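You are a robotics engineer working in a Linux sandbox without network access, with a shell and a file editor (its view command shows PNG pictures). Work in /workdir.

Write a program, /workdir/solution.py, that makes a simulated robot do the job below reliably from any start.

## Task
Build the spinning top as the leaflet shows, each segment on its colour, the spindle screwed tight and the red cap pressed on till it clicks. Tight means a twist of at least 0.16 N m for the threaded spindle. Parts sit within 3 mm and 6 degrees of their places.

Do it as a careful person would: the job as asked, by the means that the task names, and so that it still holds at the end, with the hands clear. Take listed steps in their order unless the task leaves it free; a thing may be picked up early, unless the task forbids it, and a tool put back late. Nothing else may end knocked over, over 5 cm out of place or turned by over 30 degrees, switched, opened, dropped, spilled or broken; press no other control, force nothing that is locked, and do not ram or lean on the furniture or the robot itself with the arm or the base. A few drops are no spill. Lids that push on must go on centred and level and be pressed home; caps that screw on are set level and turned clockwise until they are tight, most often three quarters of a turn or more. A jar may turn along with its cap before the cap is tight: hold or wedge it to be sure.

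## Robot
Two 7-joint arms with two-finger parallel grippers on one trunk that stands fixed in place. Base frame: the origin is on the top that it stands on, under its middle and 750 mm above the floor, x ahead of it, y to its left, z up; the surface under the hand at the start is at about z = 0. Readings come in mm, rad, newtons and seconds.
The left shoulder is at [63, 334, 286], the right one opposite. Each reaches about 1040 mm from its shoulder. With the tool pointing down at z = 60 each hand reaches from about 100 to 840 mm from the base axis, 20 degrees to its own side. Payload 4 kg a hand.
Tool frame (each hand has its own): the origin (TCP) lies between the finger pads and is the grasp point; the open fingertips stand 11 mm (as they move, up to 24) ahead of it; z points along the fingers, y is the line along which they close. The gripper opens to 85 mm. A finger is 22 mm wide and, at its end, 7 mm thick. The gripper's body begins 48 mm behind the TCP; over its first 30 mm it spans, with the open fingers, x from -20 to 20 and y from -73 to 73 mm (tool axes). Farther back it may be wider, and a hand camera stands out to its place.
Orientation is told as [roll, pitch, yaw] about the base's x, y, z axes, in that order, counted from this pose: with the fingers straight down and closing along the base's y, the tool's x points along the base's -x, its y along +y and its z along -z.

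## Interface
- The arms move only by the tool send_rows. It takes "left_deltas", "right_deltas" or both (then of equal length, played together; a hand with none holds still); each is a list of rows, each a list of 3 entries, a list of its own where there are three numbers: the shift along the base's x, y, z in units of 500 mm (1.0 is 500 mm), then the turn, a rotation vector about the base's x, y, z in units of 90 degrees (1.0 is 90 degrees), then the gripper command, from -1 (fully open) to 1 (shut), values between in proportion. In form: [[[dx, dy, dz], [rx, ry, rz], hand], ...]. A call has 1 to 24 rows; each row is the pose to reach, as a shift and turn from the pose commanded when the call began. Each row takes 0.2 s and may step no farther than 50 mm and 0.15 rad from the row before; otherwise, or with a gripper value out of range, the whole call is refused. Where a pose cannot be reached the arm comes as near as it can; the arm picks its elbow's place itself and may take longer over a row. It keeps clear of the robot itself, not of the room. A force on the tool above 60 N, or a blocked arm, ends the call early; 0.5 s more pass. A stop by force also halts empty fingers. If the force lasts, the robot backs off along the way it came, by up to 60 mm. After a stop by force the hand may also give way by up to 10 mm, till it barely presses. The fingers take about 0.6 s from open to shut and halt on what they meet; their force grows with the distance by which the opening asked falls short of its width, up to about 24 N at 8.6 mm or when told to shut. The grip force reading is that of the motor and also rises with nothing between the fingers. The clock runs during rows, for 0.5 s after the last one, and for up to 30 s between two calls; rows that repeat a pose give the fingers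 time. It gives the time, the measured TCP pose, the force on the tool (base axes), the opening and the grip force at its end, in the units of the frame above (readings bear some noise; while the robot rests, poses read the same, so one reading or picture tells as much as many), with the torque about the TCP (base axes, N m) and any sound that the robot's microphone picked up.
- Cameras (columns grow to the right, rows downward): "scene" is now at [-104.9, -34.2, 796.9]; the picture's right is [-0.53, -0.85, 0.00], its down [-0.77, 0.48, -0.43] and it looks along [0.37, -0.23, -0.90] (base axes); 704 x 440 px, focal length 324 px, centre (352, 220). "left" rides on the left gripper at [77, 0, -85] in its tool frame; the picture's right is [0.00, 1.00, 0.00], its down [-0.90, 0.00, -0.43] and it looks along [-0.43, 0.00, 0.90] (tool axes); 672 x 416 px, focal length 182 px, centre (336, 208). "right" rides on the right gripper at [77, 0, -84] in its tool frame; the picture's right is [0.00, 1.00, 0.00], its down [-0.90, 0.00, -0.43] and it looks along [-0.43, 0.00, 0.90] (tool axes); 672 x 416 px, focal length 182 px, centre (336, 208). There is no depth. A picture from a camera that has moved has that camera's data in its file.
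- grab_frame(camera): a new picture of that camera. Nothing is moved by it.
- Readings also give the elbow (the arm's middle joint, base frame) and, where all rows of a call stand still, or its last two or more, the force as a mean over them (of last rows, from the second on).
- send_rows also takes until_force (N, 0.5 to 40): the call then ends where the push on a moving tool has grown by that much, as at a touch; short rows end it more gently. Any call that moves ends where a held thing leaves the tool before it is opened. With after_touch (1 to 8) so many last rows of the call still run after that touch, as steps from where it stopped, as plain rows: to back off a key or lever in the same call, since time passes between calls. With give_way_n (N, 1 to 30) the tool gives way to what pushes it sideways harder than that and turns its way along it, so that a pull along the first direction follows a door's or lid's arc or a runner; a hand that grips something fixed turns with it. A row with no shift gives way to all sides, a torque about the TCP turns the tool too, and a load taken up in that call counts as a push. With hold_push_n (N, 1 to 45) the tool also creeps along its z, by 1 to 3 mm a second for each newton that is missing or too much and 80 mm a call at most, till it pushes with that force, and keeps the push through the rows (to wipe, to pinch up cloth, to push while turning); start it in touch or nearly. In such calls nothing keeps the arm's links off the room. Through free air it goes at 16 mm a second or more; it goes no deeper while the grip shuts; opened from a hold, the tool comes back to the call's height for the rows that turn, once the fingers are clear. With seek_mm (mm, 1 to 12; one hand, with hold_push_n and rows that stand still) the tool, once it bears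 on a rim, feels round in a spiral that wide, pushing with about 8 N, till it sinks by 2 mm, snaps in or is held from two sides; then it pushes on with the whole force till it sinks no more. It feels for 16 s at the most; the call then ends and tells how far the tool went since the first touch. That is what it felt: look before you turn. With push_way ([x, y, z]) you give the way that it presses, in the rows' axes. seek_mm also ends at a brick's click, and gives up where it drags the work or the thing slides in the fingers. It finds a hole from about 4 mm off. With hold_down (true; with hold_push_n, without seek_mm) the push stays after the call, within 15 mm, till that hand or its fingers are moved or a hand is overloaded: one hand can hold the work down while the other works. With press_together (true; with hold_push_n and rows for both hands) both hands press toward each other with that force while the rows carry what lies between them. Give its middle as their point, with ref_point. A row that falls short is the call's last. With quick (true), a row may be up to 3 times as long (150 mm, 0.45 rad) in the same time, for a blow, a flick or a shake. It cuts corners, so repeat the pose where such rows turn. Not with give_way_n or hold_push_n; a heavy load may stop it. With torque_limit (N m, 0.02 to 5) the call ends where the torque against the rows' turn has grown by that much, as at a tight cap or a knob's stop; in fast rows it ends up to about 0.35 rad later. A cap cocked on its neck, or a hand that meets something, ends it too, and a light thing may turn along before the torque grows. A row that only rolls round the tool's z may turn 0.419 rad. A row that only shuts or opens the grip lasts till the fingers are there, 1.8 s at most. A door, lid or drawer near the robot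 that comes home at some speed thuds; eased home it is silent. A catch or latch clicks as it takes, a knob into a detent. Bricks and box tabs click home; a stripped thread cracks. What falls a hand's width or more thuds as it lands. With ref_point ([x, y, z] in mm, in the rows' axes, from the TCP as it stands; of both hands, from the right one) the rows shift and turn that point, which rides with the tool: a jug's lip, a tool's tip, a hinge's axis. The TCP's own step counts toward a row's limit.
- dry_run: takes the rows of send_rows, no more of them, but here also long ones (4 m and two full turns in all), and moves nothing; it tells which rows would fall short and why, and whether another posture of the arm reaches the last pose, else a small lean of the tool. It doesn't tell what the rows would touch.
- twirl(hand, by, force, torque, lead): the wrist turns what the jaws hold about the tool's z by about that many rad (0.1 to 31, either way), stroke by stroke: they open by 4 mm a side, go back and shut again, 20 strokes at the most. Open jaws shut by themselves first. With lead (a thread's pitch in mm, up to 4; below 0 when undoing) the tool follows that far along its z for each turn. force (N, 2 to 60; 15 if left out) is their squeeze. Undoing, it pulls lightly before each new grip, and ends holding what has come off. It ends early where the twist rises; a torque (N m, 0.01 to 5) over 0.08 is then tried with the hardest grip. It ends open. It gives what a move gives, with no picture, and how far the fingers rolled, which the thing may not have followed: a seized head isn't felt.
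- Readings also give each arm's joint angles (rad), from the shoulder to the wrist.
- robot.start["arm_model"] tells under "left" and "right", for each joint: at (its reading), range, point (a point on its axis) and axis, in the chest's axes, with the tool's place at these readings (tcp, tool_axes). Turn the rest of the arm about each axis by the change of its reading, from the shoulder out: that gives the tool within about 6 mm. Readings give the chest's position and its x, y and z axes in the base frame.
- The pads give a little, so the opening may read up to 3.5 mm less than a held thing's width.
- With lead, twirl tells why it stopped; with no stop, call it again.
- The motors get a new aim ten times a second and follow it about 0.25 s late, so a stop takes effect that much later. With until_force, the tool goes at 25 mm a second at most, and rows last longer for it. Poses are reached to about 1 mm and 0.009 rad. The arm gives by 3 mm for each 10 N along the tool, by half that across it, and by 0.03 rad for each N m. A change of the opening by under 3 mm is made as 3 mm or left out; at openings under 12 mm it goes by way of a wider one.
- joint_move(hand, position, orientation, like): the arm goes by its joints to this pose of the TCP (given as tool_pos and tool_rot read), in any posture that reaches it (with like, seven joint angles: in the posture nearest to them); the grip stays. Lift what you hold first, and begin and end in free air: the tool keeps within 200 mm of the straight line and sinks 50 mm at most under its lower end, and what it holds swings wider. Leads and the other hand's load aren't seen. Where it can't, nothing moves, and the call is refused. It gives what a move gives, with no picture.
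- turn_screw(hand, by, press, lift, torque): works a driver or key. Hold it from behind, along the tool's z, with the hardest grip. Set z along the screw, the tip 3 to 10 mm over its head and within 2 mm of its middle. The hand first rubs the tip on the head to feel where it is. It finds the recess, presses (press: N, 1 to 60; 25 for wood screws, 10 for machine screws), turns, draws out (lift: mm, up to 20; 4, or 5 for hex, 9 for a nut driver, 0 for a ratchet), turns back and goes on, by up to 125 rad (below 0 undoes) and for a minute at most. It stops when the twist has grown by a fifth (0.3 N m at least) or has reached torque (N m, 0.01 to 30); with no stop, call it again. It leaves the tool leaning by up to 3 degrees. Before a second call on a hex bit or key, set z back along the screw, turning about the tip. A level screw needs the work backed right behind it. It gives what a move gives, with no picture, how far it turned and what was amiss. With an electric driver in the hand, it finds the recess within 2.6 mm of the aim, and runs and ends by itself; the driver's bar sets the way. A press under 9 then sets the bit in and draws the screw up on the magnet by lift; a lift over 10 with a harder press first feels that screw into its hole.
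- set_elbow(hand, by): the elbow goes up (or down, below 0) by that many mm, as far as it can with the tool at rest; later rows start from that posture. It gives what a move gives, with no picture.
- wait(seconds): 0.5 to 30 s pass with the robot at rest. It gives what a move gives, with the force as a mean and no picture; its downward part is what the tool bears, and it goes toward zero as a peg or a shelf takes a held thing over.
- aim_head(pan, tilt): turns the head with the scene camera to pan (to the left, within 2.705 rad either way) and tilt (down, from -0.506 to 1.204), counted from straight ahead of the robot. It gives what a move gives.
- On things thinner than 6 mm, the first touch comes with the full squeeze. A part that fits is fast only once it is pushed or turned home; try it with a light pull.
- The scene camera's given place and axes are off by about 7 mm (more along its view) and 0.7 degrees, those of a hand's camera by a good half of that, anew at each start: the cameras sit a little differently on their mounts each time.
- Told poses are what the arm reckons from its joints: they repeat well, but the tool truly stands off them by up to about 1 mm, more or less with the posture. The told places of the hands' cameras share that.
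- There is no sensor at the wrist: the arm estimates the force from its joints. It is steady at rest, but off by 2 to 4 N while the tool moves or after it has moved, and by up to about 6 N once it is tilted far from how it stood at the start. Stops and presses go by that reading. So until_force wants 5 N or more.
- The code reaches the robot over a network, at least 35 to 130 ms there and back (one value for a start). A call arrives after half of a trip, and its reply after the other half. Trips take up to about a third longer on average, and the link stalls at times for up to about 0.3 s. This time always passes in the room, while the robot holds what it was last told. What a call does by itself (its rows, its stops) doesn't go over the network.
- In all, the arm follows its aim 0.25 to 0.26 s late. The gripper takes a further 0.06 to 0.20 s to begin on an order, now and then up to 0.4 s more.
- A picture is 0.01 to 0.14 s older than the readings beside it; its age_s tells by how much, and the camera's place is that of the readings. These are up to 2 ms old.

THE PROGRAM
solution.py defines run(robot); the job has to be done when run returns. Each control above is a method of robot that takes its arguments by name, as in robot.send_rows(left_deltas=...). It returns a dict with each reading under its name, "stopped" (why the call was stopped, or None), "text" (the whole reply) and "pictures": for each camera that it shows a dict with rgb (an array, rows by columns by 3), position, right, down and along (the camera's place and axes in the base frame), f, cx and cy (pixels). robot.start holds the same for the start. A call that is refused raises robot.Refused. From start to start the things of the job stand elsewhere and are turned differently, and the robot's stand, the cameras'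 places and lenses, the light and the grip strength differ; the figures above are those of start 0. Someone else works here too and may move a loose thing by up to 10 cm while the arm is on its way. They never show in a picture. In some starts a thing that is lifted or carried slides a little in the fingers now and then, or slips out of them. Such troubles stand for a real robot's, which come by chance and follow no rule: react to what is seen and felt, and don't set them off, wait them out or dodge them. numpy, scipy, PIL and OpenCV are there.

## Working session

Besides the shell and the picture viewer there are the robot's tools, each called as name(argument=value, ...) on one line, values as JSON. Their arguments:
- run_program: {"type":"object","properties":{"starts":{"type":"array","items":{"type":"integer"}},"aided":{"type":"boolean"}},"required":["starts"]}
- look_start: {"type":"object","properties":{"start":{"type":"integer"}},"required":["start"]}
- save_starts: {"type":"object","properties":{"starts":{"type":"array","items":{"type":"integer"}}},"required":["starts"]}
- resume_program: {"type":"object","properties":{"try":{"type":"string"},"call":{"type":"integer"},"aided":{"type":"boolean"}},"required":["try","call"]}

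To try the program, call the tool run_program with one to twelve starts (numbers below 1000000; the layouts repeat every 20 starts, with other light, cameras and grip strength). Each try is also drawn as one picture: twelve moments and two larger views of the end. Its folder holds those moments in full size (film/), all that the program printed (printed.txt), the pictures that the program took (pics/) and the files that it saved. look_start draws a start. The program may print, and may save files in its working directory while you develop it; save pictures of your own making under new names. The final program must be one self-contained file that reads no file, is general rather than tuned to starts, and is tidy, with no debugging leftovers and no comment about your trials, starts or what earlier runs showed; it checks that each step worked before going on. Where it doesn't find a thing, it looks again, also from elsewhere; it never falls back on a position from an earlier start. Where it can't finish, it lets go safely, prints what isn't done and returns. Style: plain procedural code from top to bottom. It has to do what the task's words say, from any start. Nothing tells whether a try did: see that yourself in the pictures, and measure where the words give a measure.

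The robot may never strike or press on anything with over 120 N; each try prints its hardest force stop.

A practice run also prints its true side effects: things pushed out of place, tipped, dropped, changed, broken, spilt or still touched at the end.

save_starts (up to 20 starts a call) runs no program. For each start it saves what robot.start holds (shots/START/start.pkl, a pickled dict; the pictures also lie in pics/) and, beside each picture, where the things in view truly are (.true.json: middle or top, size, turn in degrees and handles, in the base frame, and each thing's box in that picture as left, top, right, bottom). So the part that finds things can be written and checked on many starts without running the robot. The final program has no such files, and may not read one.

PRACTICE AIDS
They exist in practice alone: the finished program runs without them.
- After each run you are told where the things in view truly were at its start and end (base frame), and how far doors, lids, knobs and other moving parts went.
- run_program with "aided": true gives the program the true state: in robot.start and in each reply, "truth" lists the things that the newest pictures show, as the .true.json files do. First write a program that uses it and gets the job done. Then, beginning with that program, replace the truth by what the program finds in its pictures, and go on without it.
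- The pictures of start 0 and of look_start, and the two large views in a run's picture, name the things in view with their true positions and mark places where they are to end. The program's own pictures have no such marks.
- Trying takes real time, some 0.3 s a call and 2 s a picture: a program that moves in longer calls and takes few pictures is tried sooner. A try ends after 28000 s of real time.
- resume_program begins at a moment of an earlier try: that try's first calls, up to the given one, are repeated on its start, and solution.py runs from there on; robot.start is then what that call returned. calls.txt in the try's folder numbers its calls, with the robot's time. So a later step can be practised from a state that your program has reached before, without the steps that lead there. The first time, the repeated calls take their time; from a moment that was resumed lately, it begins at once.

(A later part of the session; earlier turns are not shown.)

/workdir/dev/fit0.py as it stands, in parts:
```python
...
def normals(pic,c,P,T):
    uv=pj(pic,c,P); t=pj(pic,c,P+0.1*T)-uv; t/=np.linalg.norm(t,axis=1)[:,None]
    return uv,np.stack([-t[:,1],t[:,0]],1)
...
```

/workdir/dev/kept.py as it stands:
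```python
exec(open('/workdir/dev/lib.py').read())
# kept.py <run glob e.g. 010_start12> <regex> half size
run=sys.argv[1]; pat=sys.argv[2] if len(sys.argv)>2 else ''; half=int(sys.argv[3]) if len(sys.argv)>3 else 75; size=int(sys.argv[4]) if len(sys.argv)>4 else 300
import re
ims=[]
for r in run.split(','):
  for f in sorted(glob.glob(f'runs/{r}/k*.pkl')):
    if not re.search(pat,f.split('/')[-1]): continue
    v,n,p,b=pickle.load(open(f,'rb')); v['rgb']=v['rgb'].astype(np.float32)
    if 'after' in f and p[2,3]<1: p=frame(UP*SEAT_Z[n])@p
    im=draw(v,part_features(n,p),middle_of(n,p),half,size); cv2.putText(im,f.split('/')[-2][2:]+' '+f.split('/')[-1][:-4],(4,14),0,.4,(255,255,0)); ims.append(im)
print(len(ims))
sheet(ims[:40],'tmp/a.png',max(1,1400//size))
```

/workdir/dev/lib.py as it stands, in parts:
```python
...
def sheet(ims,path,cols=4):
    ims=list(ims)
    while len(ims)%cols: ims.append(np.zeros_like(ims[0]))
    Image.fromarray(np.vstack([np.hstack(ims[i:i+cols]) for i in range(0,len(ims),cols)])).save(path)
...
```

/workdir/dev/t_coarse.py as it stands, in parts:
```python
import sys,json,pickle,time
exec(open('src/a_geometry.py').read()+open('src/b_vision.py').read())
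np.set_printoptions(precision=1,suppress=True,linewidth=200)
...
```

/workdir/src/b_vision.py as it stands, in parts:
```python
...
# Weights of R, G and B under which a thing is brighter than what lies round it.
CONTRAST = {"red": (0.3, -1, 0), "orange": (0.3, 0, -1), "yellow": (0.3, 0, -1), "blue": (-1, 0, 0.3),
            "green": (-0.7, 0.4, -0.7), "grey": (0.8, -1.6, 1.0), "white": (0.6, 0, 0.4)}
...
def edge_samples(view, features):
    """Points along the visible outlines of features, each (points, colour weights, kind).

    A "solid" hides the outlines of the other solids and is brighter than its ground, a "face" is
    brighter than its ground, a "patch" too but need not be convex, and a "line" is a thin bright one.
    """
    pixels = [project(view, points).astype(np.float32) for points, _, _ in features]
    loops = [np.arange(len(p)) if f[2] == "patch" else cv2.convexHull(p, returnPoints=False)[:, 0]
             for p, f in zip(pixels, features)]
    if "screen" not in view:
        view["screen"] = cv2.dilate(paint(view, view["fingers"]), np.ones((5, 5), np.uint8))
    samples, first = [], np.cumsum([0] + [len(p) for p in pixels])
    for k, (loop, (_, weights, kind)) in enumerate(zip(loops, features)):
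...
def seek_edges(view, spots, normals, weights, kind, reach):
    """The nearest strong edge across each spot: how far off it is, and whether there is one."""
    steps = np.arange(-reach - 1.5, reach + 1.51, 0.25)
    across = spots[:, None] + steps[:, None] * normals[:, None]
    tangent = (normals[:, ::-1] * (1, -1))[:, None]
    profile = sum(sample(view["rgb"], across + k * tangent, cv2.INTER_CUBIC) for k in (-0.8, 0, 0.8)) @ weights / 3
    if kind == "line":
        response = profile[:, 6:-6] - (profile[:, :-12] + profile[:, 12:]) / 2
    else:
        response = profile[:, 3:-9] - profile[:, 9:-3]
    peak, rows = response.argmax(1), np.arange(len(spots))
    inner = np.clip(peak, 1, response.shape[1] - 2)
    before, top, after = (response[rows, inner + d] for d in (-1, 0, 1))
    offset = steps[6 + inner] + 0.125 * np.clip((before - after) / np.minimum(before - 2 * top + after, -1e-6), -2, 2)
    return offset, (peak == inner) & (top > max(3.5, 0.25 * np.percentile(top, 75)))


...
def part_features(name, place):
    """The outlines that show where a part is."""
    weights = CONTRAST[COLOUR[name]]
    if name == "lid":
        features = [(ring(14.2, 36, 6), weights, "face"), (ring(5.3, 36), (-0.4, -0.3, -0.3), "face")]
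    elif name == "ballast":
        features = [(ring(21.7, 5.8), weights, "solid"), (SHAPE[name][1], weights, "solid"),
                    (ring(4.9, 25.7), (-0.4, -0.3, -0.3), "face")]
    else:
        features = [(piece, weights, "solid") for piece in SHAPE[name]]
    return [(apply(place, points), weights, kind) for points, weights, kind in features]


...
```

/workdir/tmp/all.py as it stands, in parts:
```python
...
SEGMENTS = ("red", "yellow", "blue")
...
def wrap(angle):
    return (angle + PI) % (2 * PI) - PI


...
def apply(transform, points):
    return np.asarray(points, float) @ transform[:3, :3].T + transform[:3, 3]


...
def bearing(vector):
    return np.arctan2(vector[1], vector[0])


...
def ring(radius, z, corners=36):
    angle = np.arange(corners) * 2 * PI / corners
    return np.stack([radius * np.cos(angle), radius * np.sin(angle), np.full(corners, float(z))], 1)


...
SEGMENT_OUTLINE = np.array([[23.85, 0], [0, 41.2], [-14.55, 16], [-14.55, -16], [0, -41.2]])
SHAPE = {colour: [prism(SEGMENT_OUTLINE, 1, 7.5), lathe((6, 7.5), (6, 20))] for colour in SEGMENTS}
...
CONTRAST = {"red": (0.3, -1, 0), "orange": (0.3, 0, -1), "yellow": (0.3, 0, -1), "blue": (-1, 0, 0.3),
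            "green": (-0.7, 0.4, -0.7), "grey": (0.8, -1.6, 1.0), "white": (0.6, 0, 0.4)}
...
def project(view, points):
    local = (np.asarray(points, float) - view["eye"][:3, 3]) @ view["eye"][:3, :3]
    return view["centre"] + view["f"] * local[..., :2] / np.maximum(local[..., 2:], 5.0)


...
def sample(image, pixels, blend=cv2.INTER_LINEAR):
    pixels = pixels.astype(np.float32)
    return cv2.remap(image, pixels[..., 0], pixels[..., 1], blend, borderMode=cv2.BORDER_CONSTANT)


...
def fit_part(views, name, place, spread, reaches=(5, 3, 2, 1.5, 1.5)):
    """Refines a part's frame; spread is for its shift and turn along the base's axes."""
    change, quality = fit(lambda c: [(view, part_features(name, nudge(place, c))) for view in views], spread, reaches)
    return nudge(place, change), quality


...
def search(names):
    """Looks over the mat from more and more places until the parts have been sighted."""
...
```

```bash
cd /workdir && head -32 runs/015_start11/printed.txt | cut -c1-200
```

```text
  dry right hand would fall short: row 18, 19, 20, 21, 22, 23, 24 (row 18: the arm would meet the robot's body; short by 6.0 mm and 0.96 rad; another posture of the arm reaches the last pose) [ 270.2 
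path 40 False
  moved 21.2 [-0.4  -0.22 -0.    1.98  0.    1.39  0.38] [-0.38 -0.23  0.    1.98  0.    1.39  0.37] [-0.99 -1.15  1.04] [ 260.2  -413.5   328.8    -3.15   -0.01] []
  moved 23.5 [-0.07 -0.24 -0.27  2.17 -0.07  1.2   0.69] [ 0.32 -0.24  0.    2.18 -0.    1.2   0.54] [-10.15  36.71  -1.08] [ 248.3  -273.    271.6    -2.29    0.  ] []
  moved 25.7 [ 0.26  0.06 -0.6   2.15  0.04  0.95  0.85] [ 0.86  0.03  0.    2.17 -0.    0.94  0.86] [ 9.74 -6.37 -0.41] [ 237.6  -131.8   212.7    -1.42    0.  ] []
  moved 27.8 [ 0.55  0.48 -0.76  1.95  0.41  0.88  1.06] [ 1.12  0.36  0.    1.96 -0.01  0.81  1.48] [ 96.86 -38.11 -17.31] [225.5    8.4  154.3   -0.55   0.01] []
  ELBOW 30.0 [ 1.07  0.36 -0.05  1.97  0.01  0.81  1.46] [ 1.12  0.36  0.    1.96 -0.01  0.82  1.48] [ 7.86 -4.34  0.38] [225.7    7.9  154.7   -0.56   0.01] []
  moved 32.2 [ 1.11  0.66 -0.22  1.65  0.18  0.85  1.95] [1.26 0.65 0.   1.65 0.01 0.84 2.09] [ 38.37 -10.77  -2.51] [215.8  131.9  103.7    0.21  -0.01] []
  dry right hand would fall short: row 19, 20, 21, 22, 23, 24 (row 19: joint 6, 7 at its end (1 is at the shoulder); short by 2.0 mm and 0.995 rad; another posture of the arm reaches the last pose) [2
path 40 False
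  moved 34.5 [ 1.15  0.51 -0.07  1.7   0.04  0.94  1.47] [1.21 0.51 0.   1.69 0.   0.95 1.5 ] [12.75 -4.85  0.56] [227.8   95.7  160.1   -0.44  -0.  ] []
  moved 36.6 [ 1.23  0.43  0.16  1.82 -0.09  0.9   0.81] [1.13 0.44 0.   1.81 0.   0.89 0.71] [-15.48   8.27   0.18] [243.8  48.4 160.1  -1.3  -0. ] []
  moved 38.8 [ 1.29  0.38  0.36  1.94 -0.17  0.86  0.14] [ 1.04  0.37  0.    1.92 -0.    0.85 -0.06] [-32.07  20.7   -1.78] [259.7   -0.1  159.8   -2.16  -0.  ] []
  moved 41.0 [ 1.38  0.34  0.59  2.04 -0.26  0.84 -0.53] [ 0.93  0.31  0.    2.02 -0.    0.81 -0.81] [-47.27  39.77  -5.2 ] [276.8  -47.8  160.    -3.03  -0.  ] []
  ELBOW 42.6 [ 1.08  0.31  0.21  2.03 -0.09  0.82 -0.7 ] [ 0.93  0.31  0.    2.02 -0.    0.81 -0.81] [-14.7   12.24  -0.26] [276.6  -48.3  160.1   -3.03  -0.  ] []
  moved 44.8 [ 1.12  0.27  0.39  2.1  -0.14  0.8  -1.28] [ 0.82  0.27  0.    2.09 -0.    0.79 -1.46] [-22.96  24.65  -1.61] [290.1  -89.9  160.    -3.78  -0.  ] []
path 25 True
  moved 47.1 [ 0.87  0.19  0.63  2.32 -0.18  0.67 -1.5 ] [ 0.35  0.18  0.    2.31 -0.    0.65 -1.75] [-13.06  38.89  -2.43] [ 311.9  -243.5   141.5    -4.55   -0.  ] []
  moved 49.3 [ 0.35  0.35  0.85  2.29 -0.43  0.67 -1.47] [-0.3   0.27  0.    2.28 -0.    0.59 -1.97] [ 31.27  81.14 -11.46] [ 338.4  -418.8   121.7     0.87   -0.  ] []
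  ELBOW 50.2 [ 0.33  0.34  0.81  2.29 -0.4   0.66 -1.5 ] [-0.3   0.27  0.    2.28 -0.01  0.59 -1.97] [27.5  76.27 -9.63] [ 338.6  -418.3   121.9     0.87   -0.  ] []
  moved 52.5 [-0.09  0.65  0.92  1.97 -0.68  0.86 -1.75] [-0.71  0.5   0.    1.96  0.01  0.68 -2.43] [101.82 104.66 -38.71] [ 363.8  -594.5    99.4     0.      0.01] []
  ELBOW 54.2 [-0.36  0.54  0.49  1.96 -0.36  0.73 -2.06] [-0.71  0.5   0.    1.96  0.01  0.68 -2.43] [44.63 52.55 -9.32] [ 364.2  -594.2    99.3     0.01    0.01] []
  moved 55.0 [-0.37  0.53  0.49  1.97 -0.37  0.72 -2.06] [-0.71  0.5   0.    1.97 -0.    0.67 -2.43] [45.03 51.93 -8.77] [ 364.1 -594.1  100.4   -0.    -0. ] []
  ELBOW 55.9 [-0.37  0.53  0.49  1.97 -0.37  0.72 -2.06] [-0.71  0.5   0.    1.97 -0.    0.67 -2.43] [45.09 51.92 -8.79] [ 364.  -594.1  100.4   -0.    -0. ] []
  dry right hand would fall short: row 18, 19, 20, 21, 22, 23, 24 (row 18: joint 6, 7 at its end (1 is at the shoulder); short by 9.0 mm and 1.85 rad; another posture of the arm reaches the last pose)
path 41 False
  moved 58.1 [-0.3   0.39  0.32  2.15 -0.2   0.64 -1.64] [-0.53  0.37  0.    2.16 -0.    0.61 -1.86] [17.07 28.74 -2.78] [ 351.1  -503.5   111.4     0.75   -0.  ] []
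  moved 60.3 [-0.2   0.26  0.06  2.29 -0.02  0.59 -1.25] [-0.23  0.25  0.    2.3   0.    0.59 -1.3 ] [-2.25  1.46 -0.12] [ 335.9  -399.6   122.3    -4.68    0.  ] []
  moved 62.5 [-0.04  0.2  -0.2   2.31  0.06  0.64 -0.87] [ 0.14  0.18  0.    2.33 -0.    0.63 -0.82] [  1.83 -16.14  -0.58] [ 321.5  -295.9   136.     -3.82   -0.  ] []
  moved 64.6 [ 0.13  0.23 -0.44  2.23  0.14  0.71 -0.49] [ 0.52  0.2   0.    2.25 -0.    0.7  -0.34] [ 18.49 -31.25  -2.62] [ 307.   -192.4   148.     -2.96   -0.01] []
  moved 66.8 [ 0.25  0.35 -0.7   2.07  0.31  0.82 -0.09] [ 0.82  0.27  0.    2.09 -0.    0.78  0.22] [ 59.1  -49.25  -9.63] [291.7 -88.9 159.4  -2.1   0. ] []
  ELBOW 67.7 [ 0.24  0.35 -0.7   2.07  0.31  0.81 -0.09] [ 0.82  0.27  0.    2.09 -0.    0.78  0.22] [ 59.29 -49.7   -9.58] [291.9 -89.6 159.4  -2.1   0. ] []
```

```bash
cd /workdir
for s in 12 14 2; do grep -E -B7 -A2 "seek" runs/010_start$s/printed.txt | grep -v -E "dry|no travel" | cut -c1-170; echo; done; python3 dev/kept.py 010_start12,010_start14,010_start2 'yellow_(measure|grip|hold)' 70 280
```

```text
  held [-0.28 -0.34 33.39] [179.8   0.3  -0.2] 0.73
  hold 12.0 [0.   0.04 1.93] [ 0.   0.  -0.1] 0.74 190.3
  hold 12.0 [0.67 0.09 0.87] [ 0.  -0.2 -0.1] 0.77 190.3
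  body shift [-0.22 -0.35] 0.01 0.98 [0.843, 0.389, -0.03, 1.881, 0.005, 0.869, -1.4]
  over [ 0.2  -0.21 19.72] 193.0
  down [315.82  21.88  73.01] [-0.2  0.   2. ] True 194.9
  down [316.08  21.54  72.51] [-0.1 -0.2  1.6] True 196.2
  seek  stopped in row 2 (left hand): it sank and bears again, or is held from two sides; the commanded pose is now the measured one [('stopped', 'stopped in row 2 (left 
  down [312.48  21.86  63.31] [0.9 1.3 2.7] True 211.2
  after [-0.21 -0.11  2.87] 0.78

  held [-1.77  0.39 34.5 ] [-179.8    0.1  179.6] 0.99
  hold 11.9 [ 0.   -0.05 -0.01] [ 0.   0.  -0.1] 0.97 138.0
  hold 11.9 [-0.27 -0.05  0.45] [ 0.   1.  -0.1] 0.98 138.0
  body shift [0.22 0.15] 0.01 0.98 [0.415, 0.866, -1.192, 1.597, 0.834, 1.264, -0.188]
  over [-0.09 -0.01 19.24] 140.8
  down [293.47  85.4   69.29] [2.1 1.2 2.1] True 142.9
  down [293.54  85.4   68.89] [2.3 0.1 1.9] True 144.1
  seek  stopped in row 2 (right hand): it sank and bears again, or is held from two sides; the commanded pose is now the measured one [('stopped', 'stopped in row 2 (righ
  down [293.03  83.5   63.19] [ 2.4 -0.1  4.7] True 148.4
  after [0.01 0.07 3.4 ] 0.74

  held [ 1.03  1.39 34.2 ] [-179.9   -0.    -0.5] 0.85
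  hold 12.1 [ 0.   -0.05  1.75] [0. 0. 0.] 0.75 232.3
  hold 12.1 [ 0.72 -0.07  0.81] [ 0.   1.4 -0. ] 0.77 232.3
  body shift [0.02 0.19] -0.01 1.0 [0.316, 0.686, -1.014, 1.742, 0.653, 1.091, -1.035]
  over [ 0.51 -0.21 19.5 ] 235.3
  down [314.51  24.21  73.6 ] [-0.1 -1.7  1.4] True 237.1
  down [314.51  24.51  73.2 ] [-0.8 -0.5  0.1] True 238.2
  seek  stopped in row 2 (right hand): it sank and bears again, or is held from two sides; the commanded pose is now the measured one [('stopped', 'stopped in row 2 (righ
  down [315.02  19.58  63.88] [-1.1  0.   1.5] True 244.9
  after [-0.13 -0.07  1.56] 0.79

17
```

View /workdir/tmp/a.png

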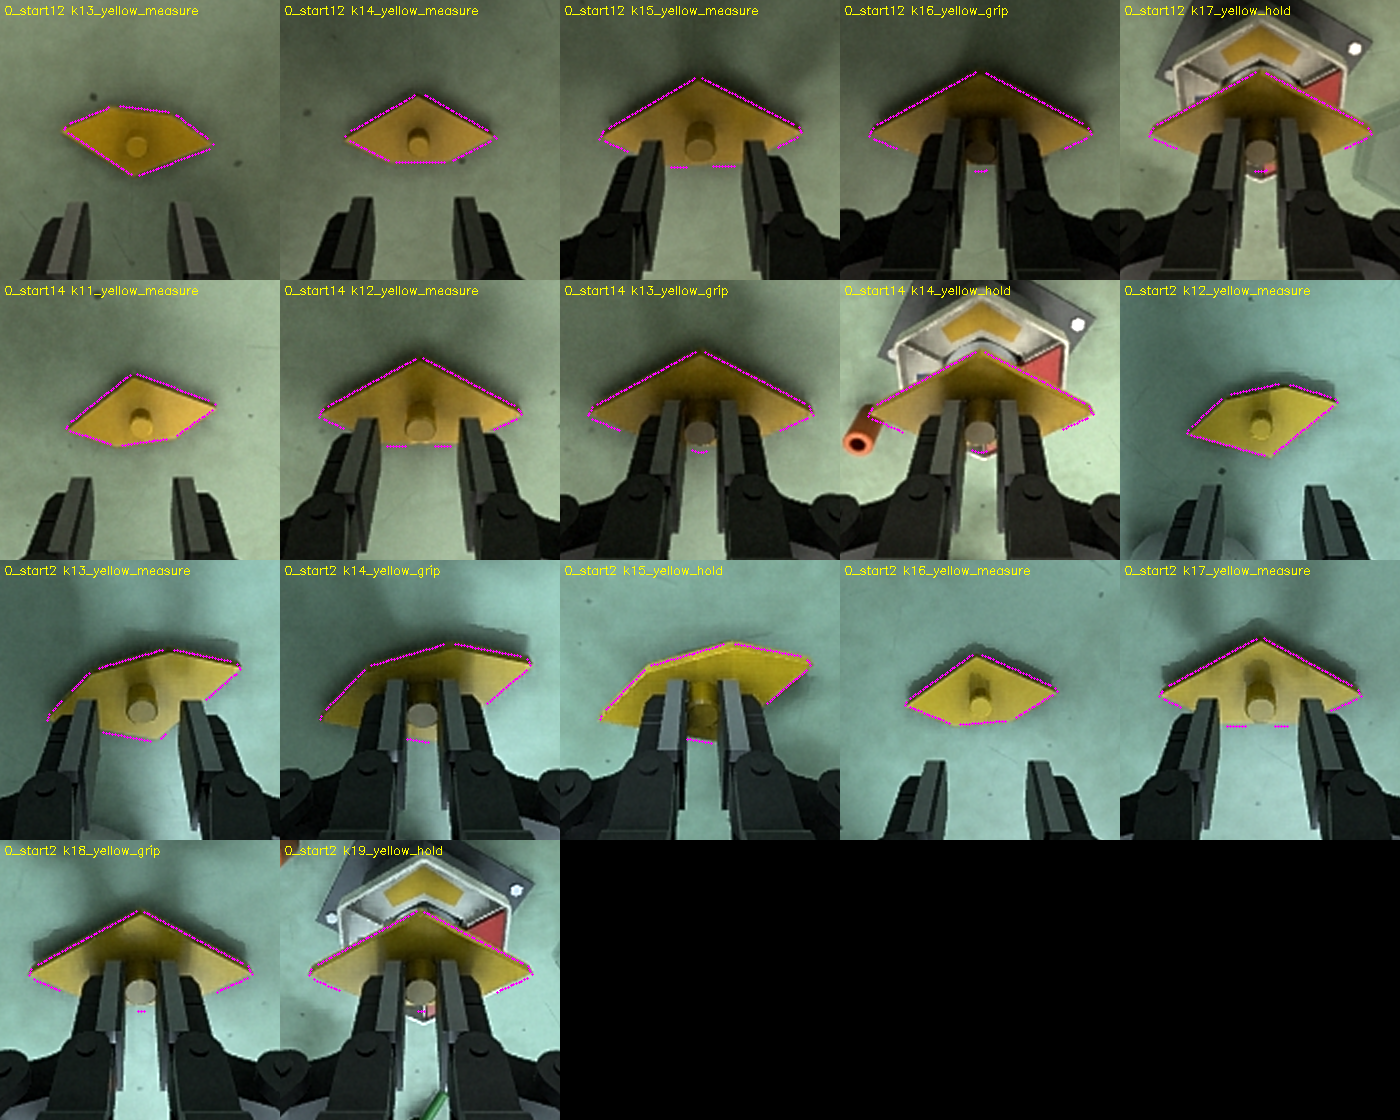

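```bash
cd /workdir && cat > dev/t_seg.py <<'EOF'
exec(open('/workdir/dev/lib.py').read())
import re
def load(f):
    v,n,p,b=pickle.load(open(f,'rb')); v['rgb']=v['rgb'].astype(np.float32); return v,n,p,b
def triples(runs,names):
    out=[]
    for d in runs:
        fs=sorted(glob.glob(d+'/k*.pkl'))
        for i,f in enumerate(fs):
            m=re.search(r'k\d+_(\w+?)_grip',f)
            if m and m.group(1) in names and 'measure' in fs[i-1] and 'measure' in fs[i-2]: out.append([load(x) for x in fs[i-2:i+1]]+[d])
    return out
def evaluate(T,tag):
    rows=[]
    for t in T:
        res=[]
        for v,n,p,b in t[:3]:
            q,ql=fit_part([v],n,p,(4,4,0,0,0,.15),(3,2,1.5,1.5)); res.append((q,ql))
        ax=t[2][0]['tool'][:3,0]
        d=[(r[0][:3,3]-res[0][0][:3,3])@ax for r in res[1:]]
        dy=[np.degrees(wrap(bearing(r[0][:3,0])-bearing(res[0][0][:3,0]))) for r in res[1:]]
        rows.append((t[0][1],d,dy,[r[1] for r in res]))
    for n in sorted({r[0] for r in rows}):
        R=[r for r in rows if r[0]==n]
        print(tag,n,'dx2',np.array([r[1][0] for r in R]),'dx3',np.array([r[1][1] for r in R]),'yaw',np.array([r[2][0] for r in R]).round(1),'q',np.mean([r[3] for r in R],0))
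if __name__=='__main__':
    T=triples(sorted(glob.glob('runs/010_*')+glob.glob('runs/009_*')),SEGMENTS)
    evaluate(T,'old')
    CONTRAST.update(yellow=(0.1,0,-1),red=(0.15,-1,0),blue=(-1,0,0.15)); evaluate(T,'null')
    CONTRAST.update(yellow=(0,0,-1),red=(0,-1,0),blue=(-1,0,0)); evaluate(T,'zero')
    CONTRAST.update(yellow=(0.8,0,-1),red=(1,-0.8,0),blue=(-0.9,0,1)); evaluate(T,'mat')
EOF
python3 dev/t_seg.py
```

```text
old blue dx2 [-0.17 -0.52 -0.36 -0.41] dx3 [-0.3  -0.92  0.14 -0.5 ] yaw [-0.1 -0.1 -0.   0. ] q [1.   0.95 0.86]
old red dx2 [-0.52 -0.48 -0.02 -0.13] dx3 [-0.54 -1.07 -0.36 -0.35] yaw [-0.  -0.2 -0.1  0.2] q [0.99 0.88 0.87]
old yellow dx2 [-1.35 -1.55 -1.68 -1.97 -1.84] dx3 [-1.53 -2.04 -2.2  -2.13 -1.93] yaw [1.3 1.4 0.2 0.3 0.1] q [0.88 0.81 0.79]
null blue dx2 [-0.18 -0.51 -0.38 -0.4 ] dx3 [-0.3  -0.96  0.12 -0.53] yaw [-0.1 -0.2 -0.   0. ] q [1.   0.9  0.82]
null red dx2 [-0.54 -0.58 -0.04 -0.13] dx3 [-0.59 -1.18 -0.38 -0.36] yaw [ 0.  -0.3 -0.   0.2] q [0.97 0.87 0.82]
null yellow dx2 [-1.8  -2.17 -2.   -2.44 -2.02] dx3 [-1.76 -2.59 -2.54 -2.71 -2.16] yaw [ 1.8  0.5  0.   0.5 -0.1] q [0.87 0.78 0.79]
zero blue dx2 [-0.19 -0.56 -0.4  -0.39] dx3 [-0.31 -1.03  0.1  -0.56] yaw [-0.1 -0.2 -0.   0.1] q [0.98 0.88 0.8 ]
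zero red dx2 [-0.55 -0.65 -0.06 -0.14] dx3 [-0.61 -1.16 -0.37 -0.38] yaw [ 0.  -0.4 -0.   0.2] q [0.96 0.87 0.78]
zero yellow dx2 [-1.98 -2.6  -2.13 -2.54 -2.12] dx3 [-1.9  -2.93 -2.69 -2.86 -2.29] yaw [ 2.1 -0.2 -0.2  0.5 -0.1] q [0.92 0.79 0.78]
mat blue dx2 [-1.24 -1.2   0.13 -1.83] dx3 [ 0.07 -0.03  0.64  0.46] yaw [0.1 1.9 0.2 2.6] q [0.98 0.64 0.67]
mat red dx2 [-1.51 -1.68  0.85 -1.84] dx3 [-1.26 -0.68  0.25  0.62] yaw [-0.6 -0.1  0.3  0.2] q [0.98 0.68 0.67]
mat yellow dx2 [-0.63 -1.14 -0.58 -0.91 -1.09] dx3 [-0.7  -1.23 -0.63 -0.71 -0.88] yaw [ 0.3 -0.3  0.   0.4  0.1] q [1.   0.86 0.85]
```

```bash
cd /workdir && cat > dev/t_seg2.py <<'EOF'
exec(open('/workdir/dev/t_seg.py').read().split("if __name__")[0])
T=triples(sorted(glob.glob('runs/010_*')),SEGMENTS)
ims=[]
CONTRAST.update(yellow=(0.8,0,-1))
for t in T:
    if t[0][1]=='blue' or '12' in t[3][-2:]: continue
    v0,n,p,b=t[0]; p,_=fit_part([v0],n,p,(4,4,0,0,0,.15))
    v=t[1][0]; u,w=project(v,apply(p,(0,-12,5))); s=7
    M=np.array([[s,0,340-s*u],[0,s,210-s*w]])
    im=np.clip(255*(cv2.warpAffine(v['rgb'],M,(680,420),flags=cv2.INTER_CUBIC).clip(0)/200)**0.6,0,255).astype(np.uint8)
    for z,c in((1,(255,0,255)),(7.5,(0,255,255))):
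        for q in project(v,apply(p,np.c_[SEGMENT_OUTLINE,np.full(5,z)])): cv2.circle(im,(int(q[0]*s+M[0,2]),int(q[1]*s+M[1,2])),3,c,-1)
    for q in project(v,apply(p,ring(6,20,12))): cv2.circle(im,(int(q[0]*s+M[0,2]),int(q[1]*s+M[1,2])),2,(255,255,255),-1)
    ims.append(im)
sheet(ims,'tmp/a.png',2)
EOF
python3 dev/t_seg2.py
```

```text
(no output)
```

View /workdir/tmp/a.png

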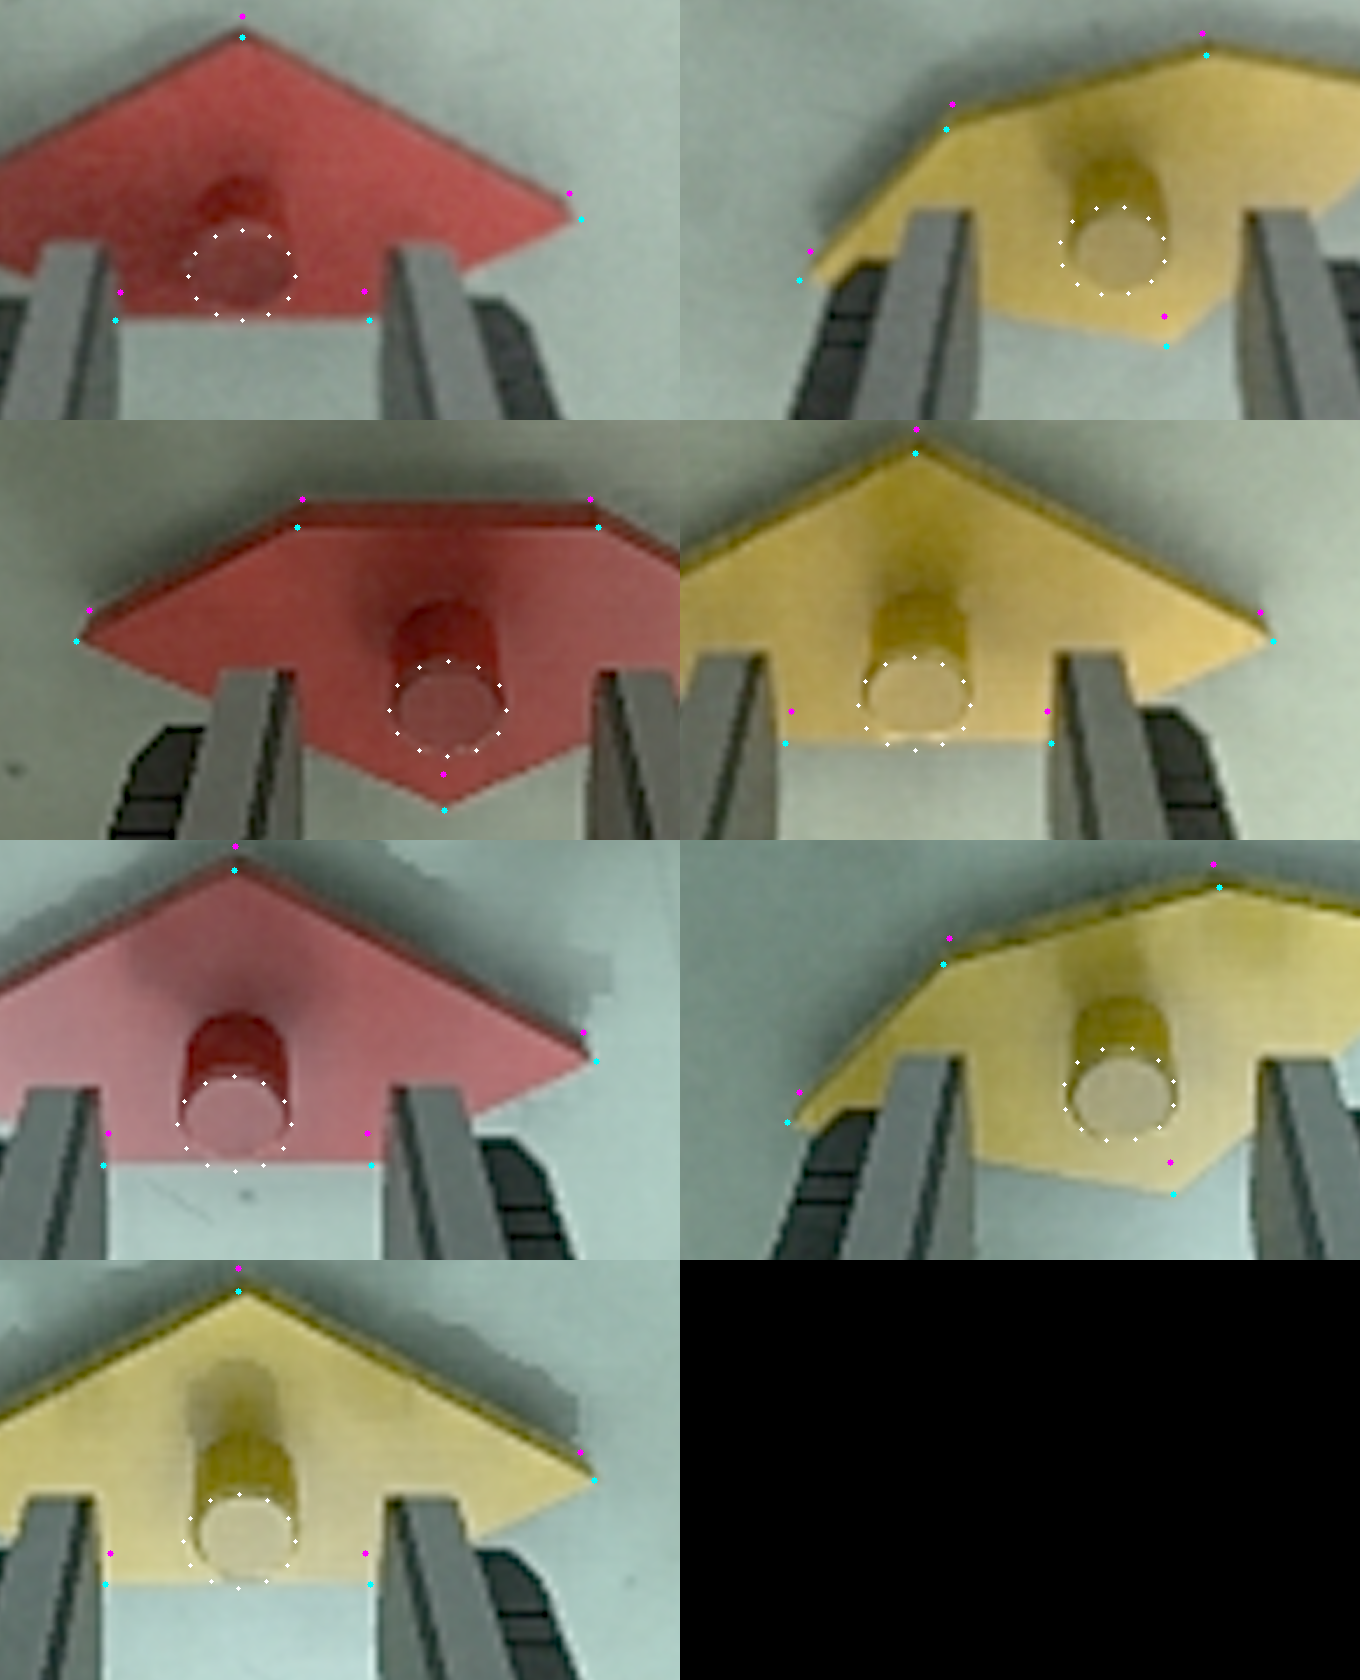

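```bash
cd /workdir && cat > dev/t_seg3.py <<'EOF'
exec(open('/workdir/dev/t_seg.py').read().split("if __name__")[0])
T=triples(sorted(glob.glob('runs/010_*')+glob.glob('runs/009_*')),SEGMENTS)
def part_features(name,place): return [(apply(place,np.c_[SEGMENT_OUTLINE,np.full(5,Z)]),CONTRAST[name],'face')]
for Z in (7.5,7.0):
  CONTRAST.update(yellow=(0.8,0,-1),red=(1,-0.8,0),blue=(-0.9,0,1)); evaluate(T,'mat %.1f'%Z)
  CONTRAST.update(yellow=(1,0,-1),red=(1,-0.7,0),blue=(-0.7,0,1)); evaluate(T,'mat+ %.1f'%Z)
  CONTRAST.update(yellow=(0.7,0.2,-1),red=(1,-0.9,0),blue=(-0.5,-0.4,1)); evaluate(T,'mat2 %.1f'%Z)
EOF
python3 dev/t_seg3.py
```

```text
mat 7.5 blue dx2 [ 0.13 -0.22  0.54 -0.23] dx3 [ 0.12 -0.58  0.02 -0.44] yaw [-0.2  0.3 -0.2  0. ] q [0.99 0.84 0.59]
mat 7.5 red dx2 [-0.14 -0.08 -0.1  -0.01] dx3 [-0.06 -0.32 -0.39 -0.31] yaw [-0.3  0.   0.2  0.1] q [1.   0.96 0.77]
mat 7.5 yellow dx2 [ 0.43 -0.63  0.15 -0.2  -0.2 ] dx3 [ 0.99 -0.2  -1.1  -1.04 -0.83] yaw [-0.8 -0.2 -0.2 -0.3 -0.2] q [1.   0.86 0.56]
mat+ 7.5 blue dx2 [ 0.4  -0.17 -1.11 -0.22] dx3 [ 0.32 -0.45 -0.32 -0.52] yaw [ 0.2  0.1 -0.2  0.4] q [0.83 0.82 0.64]
mat+ 7.5 red dx2 [-0.08 -0.07 -0.09 -0.17] dx3 [ 0.02 -0.34 -0.27 -0.32] yaw [-0.4  0.   0.2 -0.2] q [0.98 0.92 0.74]
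mat+ 7.5 yellow dx2 [ 0.05 -0.71  0.05 -0.56 -0.25] dx3 [ 0.22 -0.84 -0.8  -0.65 -0.36] yaw [-0.2  0.  -0.2 -0.3 -0.2] q [1.   0.88 0.65]
mat2 7.5 blue dx2 [ 0.1  -0.21 -0.58 -0.2 ] dx3 [ 0.13 -0.53 -0.06 -0.43] yaw [-0.1  0.2  0.2  0. ] q [0.99 0.87 0.62]
mat2 7.5 red dx2 [-0.13 -0.05 -0.13 -0.03] dx3 [-0.04 -0.25 -0.5  -0.33] yaw [-0.2  0.   0.2  0.1] q [1.   0.95 0.73]
mat2 7.5 yellow dx2 [ 0.12 -0.79  0.23 -0.3  -0.09] dx3 [ 1.16 -0.88 -0.82 -0.8  -0.17] yaw [-0.2 -0.3 -0.4 -0.1 -0.3] q [1.   0.84 0.54]
mat 7.0 blue dx2 [ 0.05 -0.31  0.73 -0.33] dx3 [-0.02 -0.7  -0.08 -0.56] yaw [-0.1  0.2 -0.1  0.1] q [0.99 0.83 0.6 ]
mat 7.0 red dx2 [-0.2  -0.17 -0.2  -0.06] dx3 [-0.18 -0.42 -0.54 -0.42] yaw [-0.4 -0.   0.2  0.1] q [1.   0.96 0.76]
mat 7.0 yellow dx2 [ 0.68 -0.85  0.09  0.33 -0.28] dx3 [ 1.09 -0.22 -1.24 -1.38  0.35] yaw [-1.1 -0.5 -0.3 -1.1 -0.1] q [1.   0.82 0.6 ]
mat+ 7.0 blue dx2 [ 0.36 -0.21 -1.08 -0.33] dx3 [ 0.26 -0.48 -0.21 -0.59] yaw [-0.  -0.  -0.2  0.4] q [0.84 0.81 0.65]
mat+ 7.0 red dx2 [-0.2  -0.13 -0.13 -0.22] dx3 [-0.06 -0.43 -0.38 -0.41] yaw [-0.4 -0.1  0.3 -0.1] q [0.98 0.91 0.74]
mat+ 7.0 yellow dx2 [-0.07 -0.75 -0.06 -0.63 -0.36] dx3 [ 0.71 -0.95 -0.97 -0.72 -0.48] yaw [-0.1  0.1 -0.1 -0.3 -0.2] q [1.   0.86 0.65]
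mat2 7.0 blue dx2 [ 0.01 -0.31  0.72 -0.32] dx3 [ 0.01 -0.59 -0.12 -0.56] yaw [-0.1  0.2  0.   0. ] q [0.99 0.83 0.63]
mat2 7.0 red dx2 [-0.18 -0.21 -0.22 -0.1 ] dx3 [-0.16 -0.38 -0.62 -0.46] yaw [-0.3  0.   0.2  0.2] q [1.   0.95 0.73]
mat2 7.0 yellow dx2 [ 0.1  -0.85  0.19 -0.41 -0.17] dx3 [ 1.53 -1.15 -0.99 -0.85 -0.31] yaw [-0.4 -0.3 -0.6 -0.3 -0.2] q [1.   0.82 0.55]
```

```bash
cd /workdir && cat > dev/t_seg3.py <<'EOF'
exec(open('/workdir/dev/t_seg.py').read().split("if __name__")[0])
T=triples(sorted(glob.glob('runs/010_*')+glob.glob('runs/009_*')),SEGMENTS)
old_seek=seek_edges
def seek_edges(view, spots, normals, weights, kind, reach):
    steps = np.arange(-reach - 1.5, reach + 1.51, 0.25)
    across = spots[:, None] + steps[:, None] * normals[:, None]
    tangent = (normals[:, ::-1] * (1, -1))[:, None]
    profile = sum(sample(view["rgb"], across + k * tangent, cv2.INTER_CUBIC) for k in (-0.8, 0, 0.8)) / 3
    step = profile[:, 3:-9] - profile[:, 9:-3]
    y = step @ np.float32([.3,.59,.11])
    c = step @ weights
    if MODE==0: response = np.hypot(y, LAM*np.maximum(c,0))
    else: response = np.hypot(y, LAM*np.maximum(c,0))*(c>0)
    peak, rows = response.argmax(1), np.arange(len(spots))
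    inner = np.clip(peak, 1, response.shape[1] - 2)
    before, top, after = (response[rows, inner + d] for d in (-1, 0, 1))
    offset = steps[6 + inner] + 0.125 * np.clip((before - after) / np.minimum(before - 2 * top + after, -1e-6), -2, 2)
    return offset, (peak == inner) & (top > max(3.5, 0.25 * np.percentile(top, 75)))
def part_features(name,place): return [(apply(place,np.c_[SEGMENT_OUTLINE,np.full(5,7.5)]),CONTRAST[name],'face')]+KN*[(apply(place,ring(5.3,20)),(0,0,0),'face')]
CONTRAST.update(yellow=(0.8,0,-1),red=(1,-0.8,0),blue=(-0.9,0,1))
for MODE,LAM,KN in ((0,0.5,0),(1,0.5,0),(1,1,0),(0,0.5,1),(0,1,1)):
  evaluate(T,str((MODE,LAM,KN)))
EOF
python3 dev/t_seg3.py
```

```text
(0, 0.5, 0) blue dx2 [-0.92 -0.15 -0.95 -0.17] dx3 [-0.97 -0.46 -0.47 -0.45] yaw [-0.4  0.   1.1  0.1] q [0.9  0.9  0.71]
(0, 0.5, 0) red dx2 [ 0.04 -0.15 -0.04 -0.02] dx3 [ 0.92 -0.36 -0.37 -0.29] yaw [ 0.2 -0.4  0.   0. ] q [0.96 0.93 0.7 ]
(0, 0.5, 0) yellow dx2 [-0.26 -0.62 -0.05 -0.4  -0.3 ] dx3 [-0.25 -0.7  -0.54 -0.53 -0.26] yaw [ 0.3 -0.   0.1 -0.  -0. ] q [1.   0.98 0.88]
(1, 0.5, 0) blue dx2 [-0.92 -0.15 -0.95 -0.17] dx3 [-0.96 -0.46 -0.46 -0.44] yaw [-0.4  0.   1.1  0.1] q [0.9  0.9  0.67]
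(1, 0.5, 0) red dx2 [ 0.04 -0.15 -0.04 -0.02] dx3 [ 0.92 -0.37 -0.36 -0.29] yaw [ 0.2 -0.4  0.   0. ] q [0.96 0.94 0.7 ]
(1, 0.5, 0) yellow dx2 [-0.26 -0.62 -0.05 -0.4  -0.3 ] dx3 [-0.25 -0.7  -0.54 -0.49 -0.19] yaw [ 0.3 -0.   0.1 -0.  -0. ] q [1.   0.98 0.89]
(1, 1, 0) blue dx2 [-0.62 -0.25 -0.93 -0.17] dx3 [-0.68 -0.58 -0.45 -0.44] yaw [-0.7  0.1  1.   0.1] q [0.93 0.93 0.68]
(1, 1, 0) red dx2 [-0.1  -0.14 -0.04 -0.02] dx3 [ 1.09 -0.35 -0.38 -0.3 ] yaw [ 0.3 -0.2  0.   0.1] q [0.97 0.91 0.69]
(1, 1, 0) yellow dx2 [-0.26 -0.64 -0.06 -0.43 -0.31] dx3 [-0.29 -0.69 -0.57 -0.57 -0.24] yaw [ 0.2 -0.   0.1 -0.  -0. ] q [1.   1.   0.88]
(0, 0.5, 1) blue dx2 [-0.63 -0.15 -1.13 -0.18] dx3 [-0.66 -0.45 -0.65 -0.49] yaw [-1.   0.   0.8  0.1] q [0.83 0.8  0.68]
(0, 0.5, 1) red dx2 [ 0.04 -0.16 -0.03 -0.  ] dx3 [ 0.91 -0.35 -0.37 -0.28] yaw [ 0.2 -0.4  0.   0. ] q [0.89 0.85 0.63]
(0, 0.5, 1) yellow dx2 [-0.31 -0.6  -0.02 -0.43 -0.28] dx3 [-0.3  -0.7  -0.53 -0.61 -0.25] yaw [ 0.4 -0.   0.   0.  -0. ] q [0.93 0.92 0.83]
(0, 1, 1) blue dx2 [-0.47 -0.26 -0.94 -0.19] dx3 [-0.53 -0.58 -0.47 -0.48] yaw [-0.9  0.2  1.1  0.1] q [0.83 0.82 0.67]
(0, 1, 1) red dx2 [-0.15 -0.15 -0.04 -0.01] dx3 [ 0.34 -0.33 -0.39 -0.29] yaw [ 0.3 -0.2  0.   0.1] q [0.89 0.83 0.66]
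(0, 1, 1) yellow dx2 [-0.32 -0.62 -0.04 -0.46 -0.3 ] dx3 [-0.35 -0.69 -0.57 -0.67 -0.31] yaw [ 0.3  0.   0.1  0.  -0. ] q [0.93 0.92 0.82]
```

```bash
cd /workdir && python3 - <<'EOF'
import re
p='src/b_vision.py'; s=open(p).read()
s=s.replace('''"yellow": (0.3, 0, -1), "blue": (-1, 0, 0.3),''','''"yellow": (0.6, 0, -0.75), "blue": (-1, 0, 0.3),''')
s=s.replace('''    profile = sum(sample(view["rgb"], across + k * tangent, cv2.INTER_CUBIC) for k in (-0.8, 0, 0.8)) @ weights / 3
    if kind == "line":
        response = profile[:, 6:-6] - (profile[:, :-12] + profile[:, 12:]) / 2
    else:
        response = profile[:, 3:-9] - profile[:, 9:-3]
''','''    profile = sum(sample(view["rgb"], across + k * tangent, cv2.INTER_CUBIC) for k in (-0.8, 0, 0.8)) / 3
    if kind == "line":
        response = (profile[:, 6:-6] - (profile[:, :-12] + profile[:, 12:]) / 2) @ weights
    else:
        step = profile[:, 3:-9] - profile[:, 9:-3]
        response = step @ weights
        if kind == "brink":
            response = np.hypot(step @ np.float32((0.3, 0.59, 0.11)), np.maximum(response, 0))
''')
s=s.replace('''    brighter than its ground, a "patch" too but need not be convex, and a "line" is a thin bright one.''','''    brighter than its ground, a "patch" too but need not be convex, a "brink" may also be a step in
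    shade either way, and a "line" is a thin bright one.''')
s=s.replace('''    elif name == "ballast":
        features = [(ring(21.7''','''    elif name == "yellow":
        features = [(SHAPE[name][0][5:], weights, "brink")]
    elif name == "ballast":
        features = [(ring(21.7''')
open(p,'w').write(s)
EOF
cat > dev/t_lid.py <<'EOF'
exec(open('/workdir/dev/t_seg.py').read().split("if __name__")[0])
ims=[]
for f in ('010_start12/k24','010_start12/k25','010_start14/k22','010_start2/k27','010_start2/k28','010_start2/k29','010_start11/k22','010_start11/k24','010_start11/k25'):
    v,n,p,b=load(glob.glob('runs/'+f+'*')[0])
    u,w=project(v,apply(p,(0,0,24))); s=2.6
    M=np.array([[s,0,230-s*u],[0,s,230-s*w]])
    im=np.clip(255*(cv2.warpAffine(v['rgb'],M,(460,400),flags=cv2.INTER_CUBIC).clip(0)/200)**0.8,0,255).astype(np.uint8)
    for z,c in((0,(255,0,255)),(20,(0,255,255))):
        for q in project(v,apply(p,ring(57,z,6))): cv2.circle(im,(int(q[0]*s+M[0,2]),int(q[1]*s+M[1,2])),2,c,-1)
    ims.append(im)
sheet(ims,'tmp/a.png',3)
EOF
python3 dev/t_lid.py
```

```text
(no output)
```

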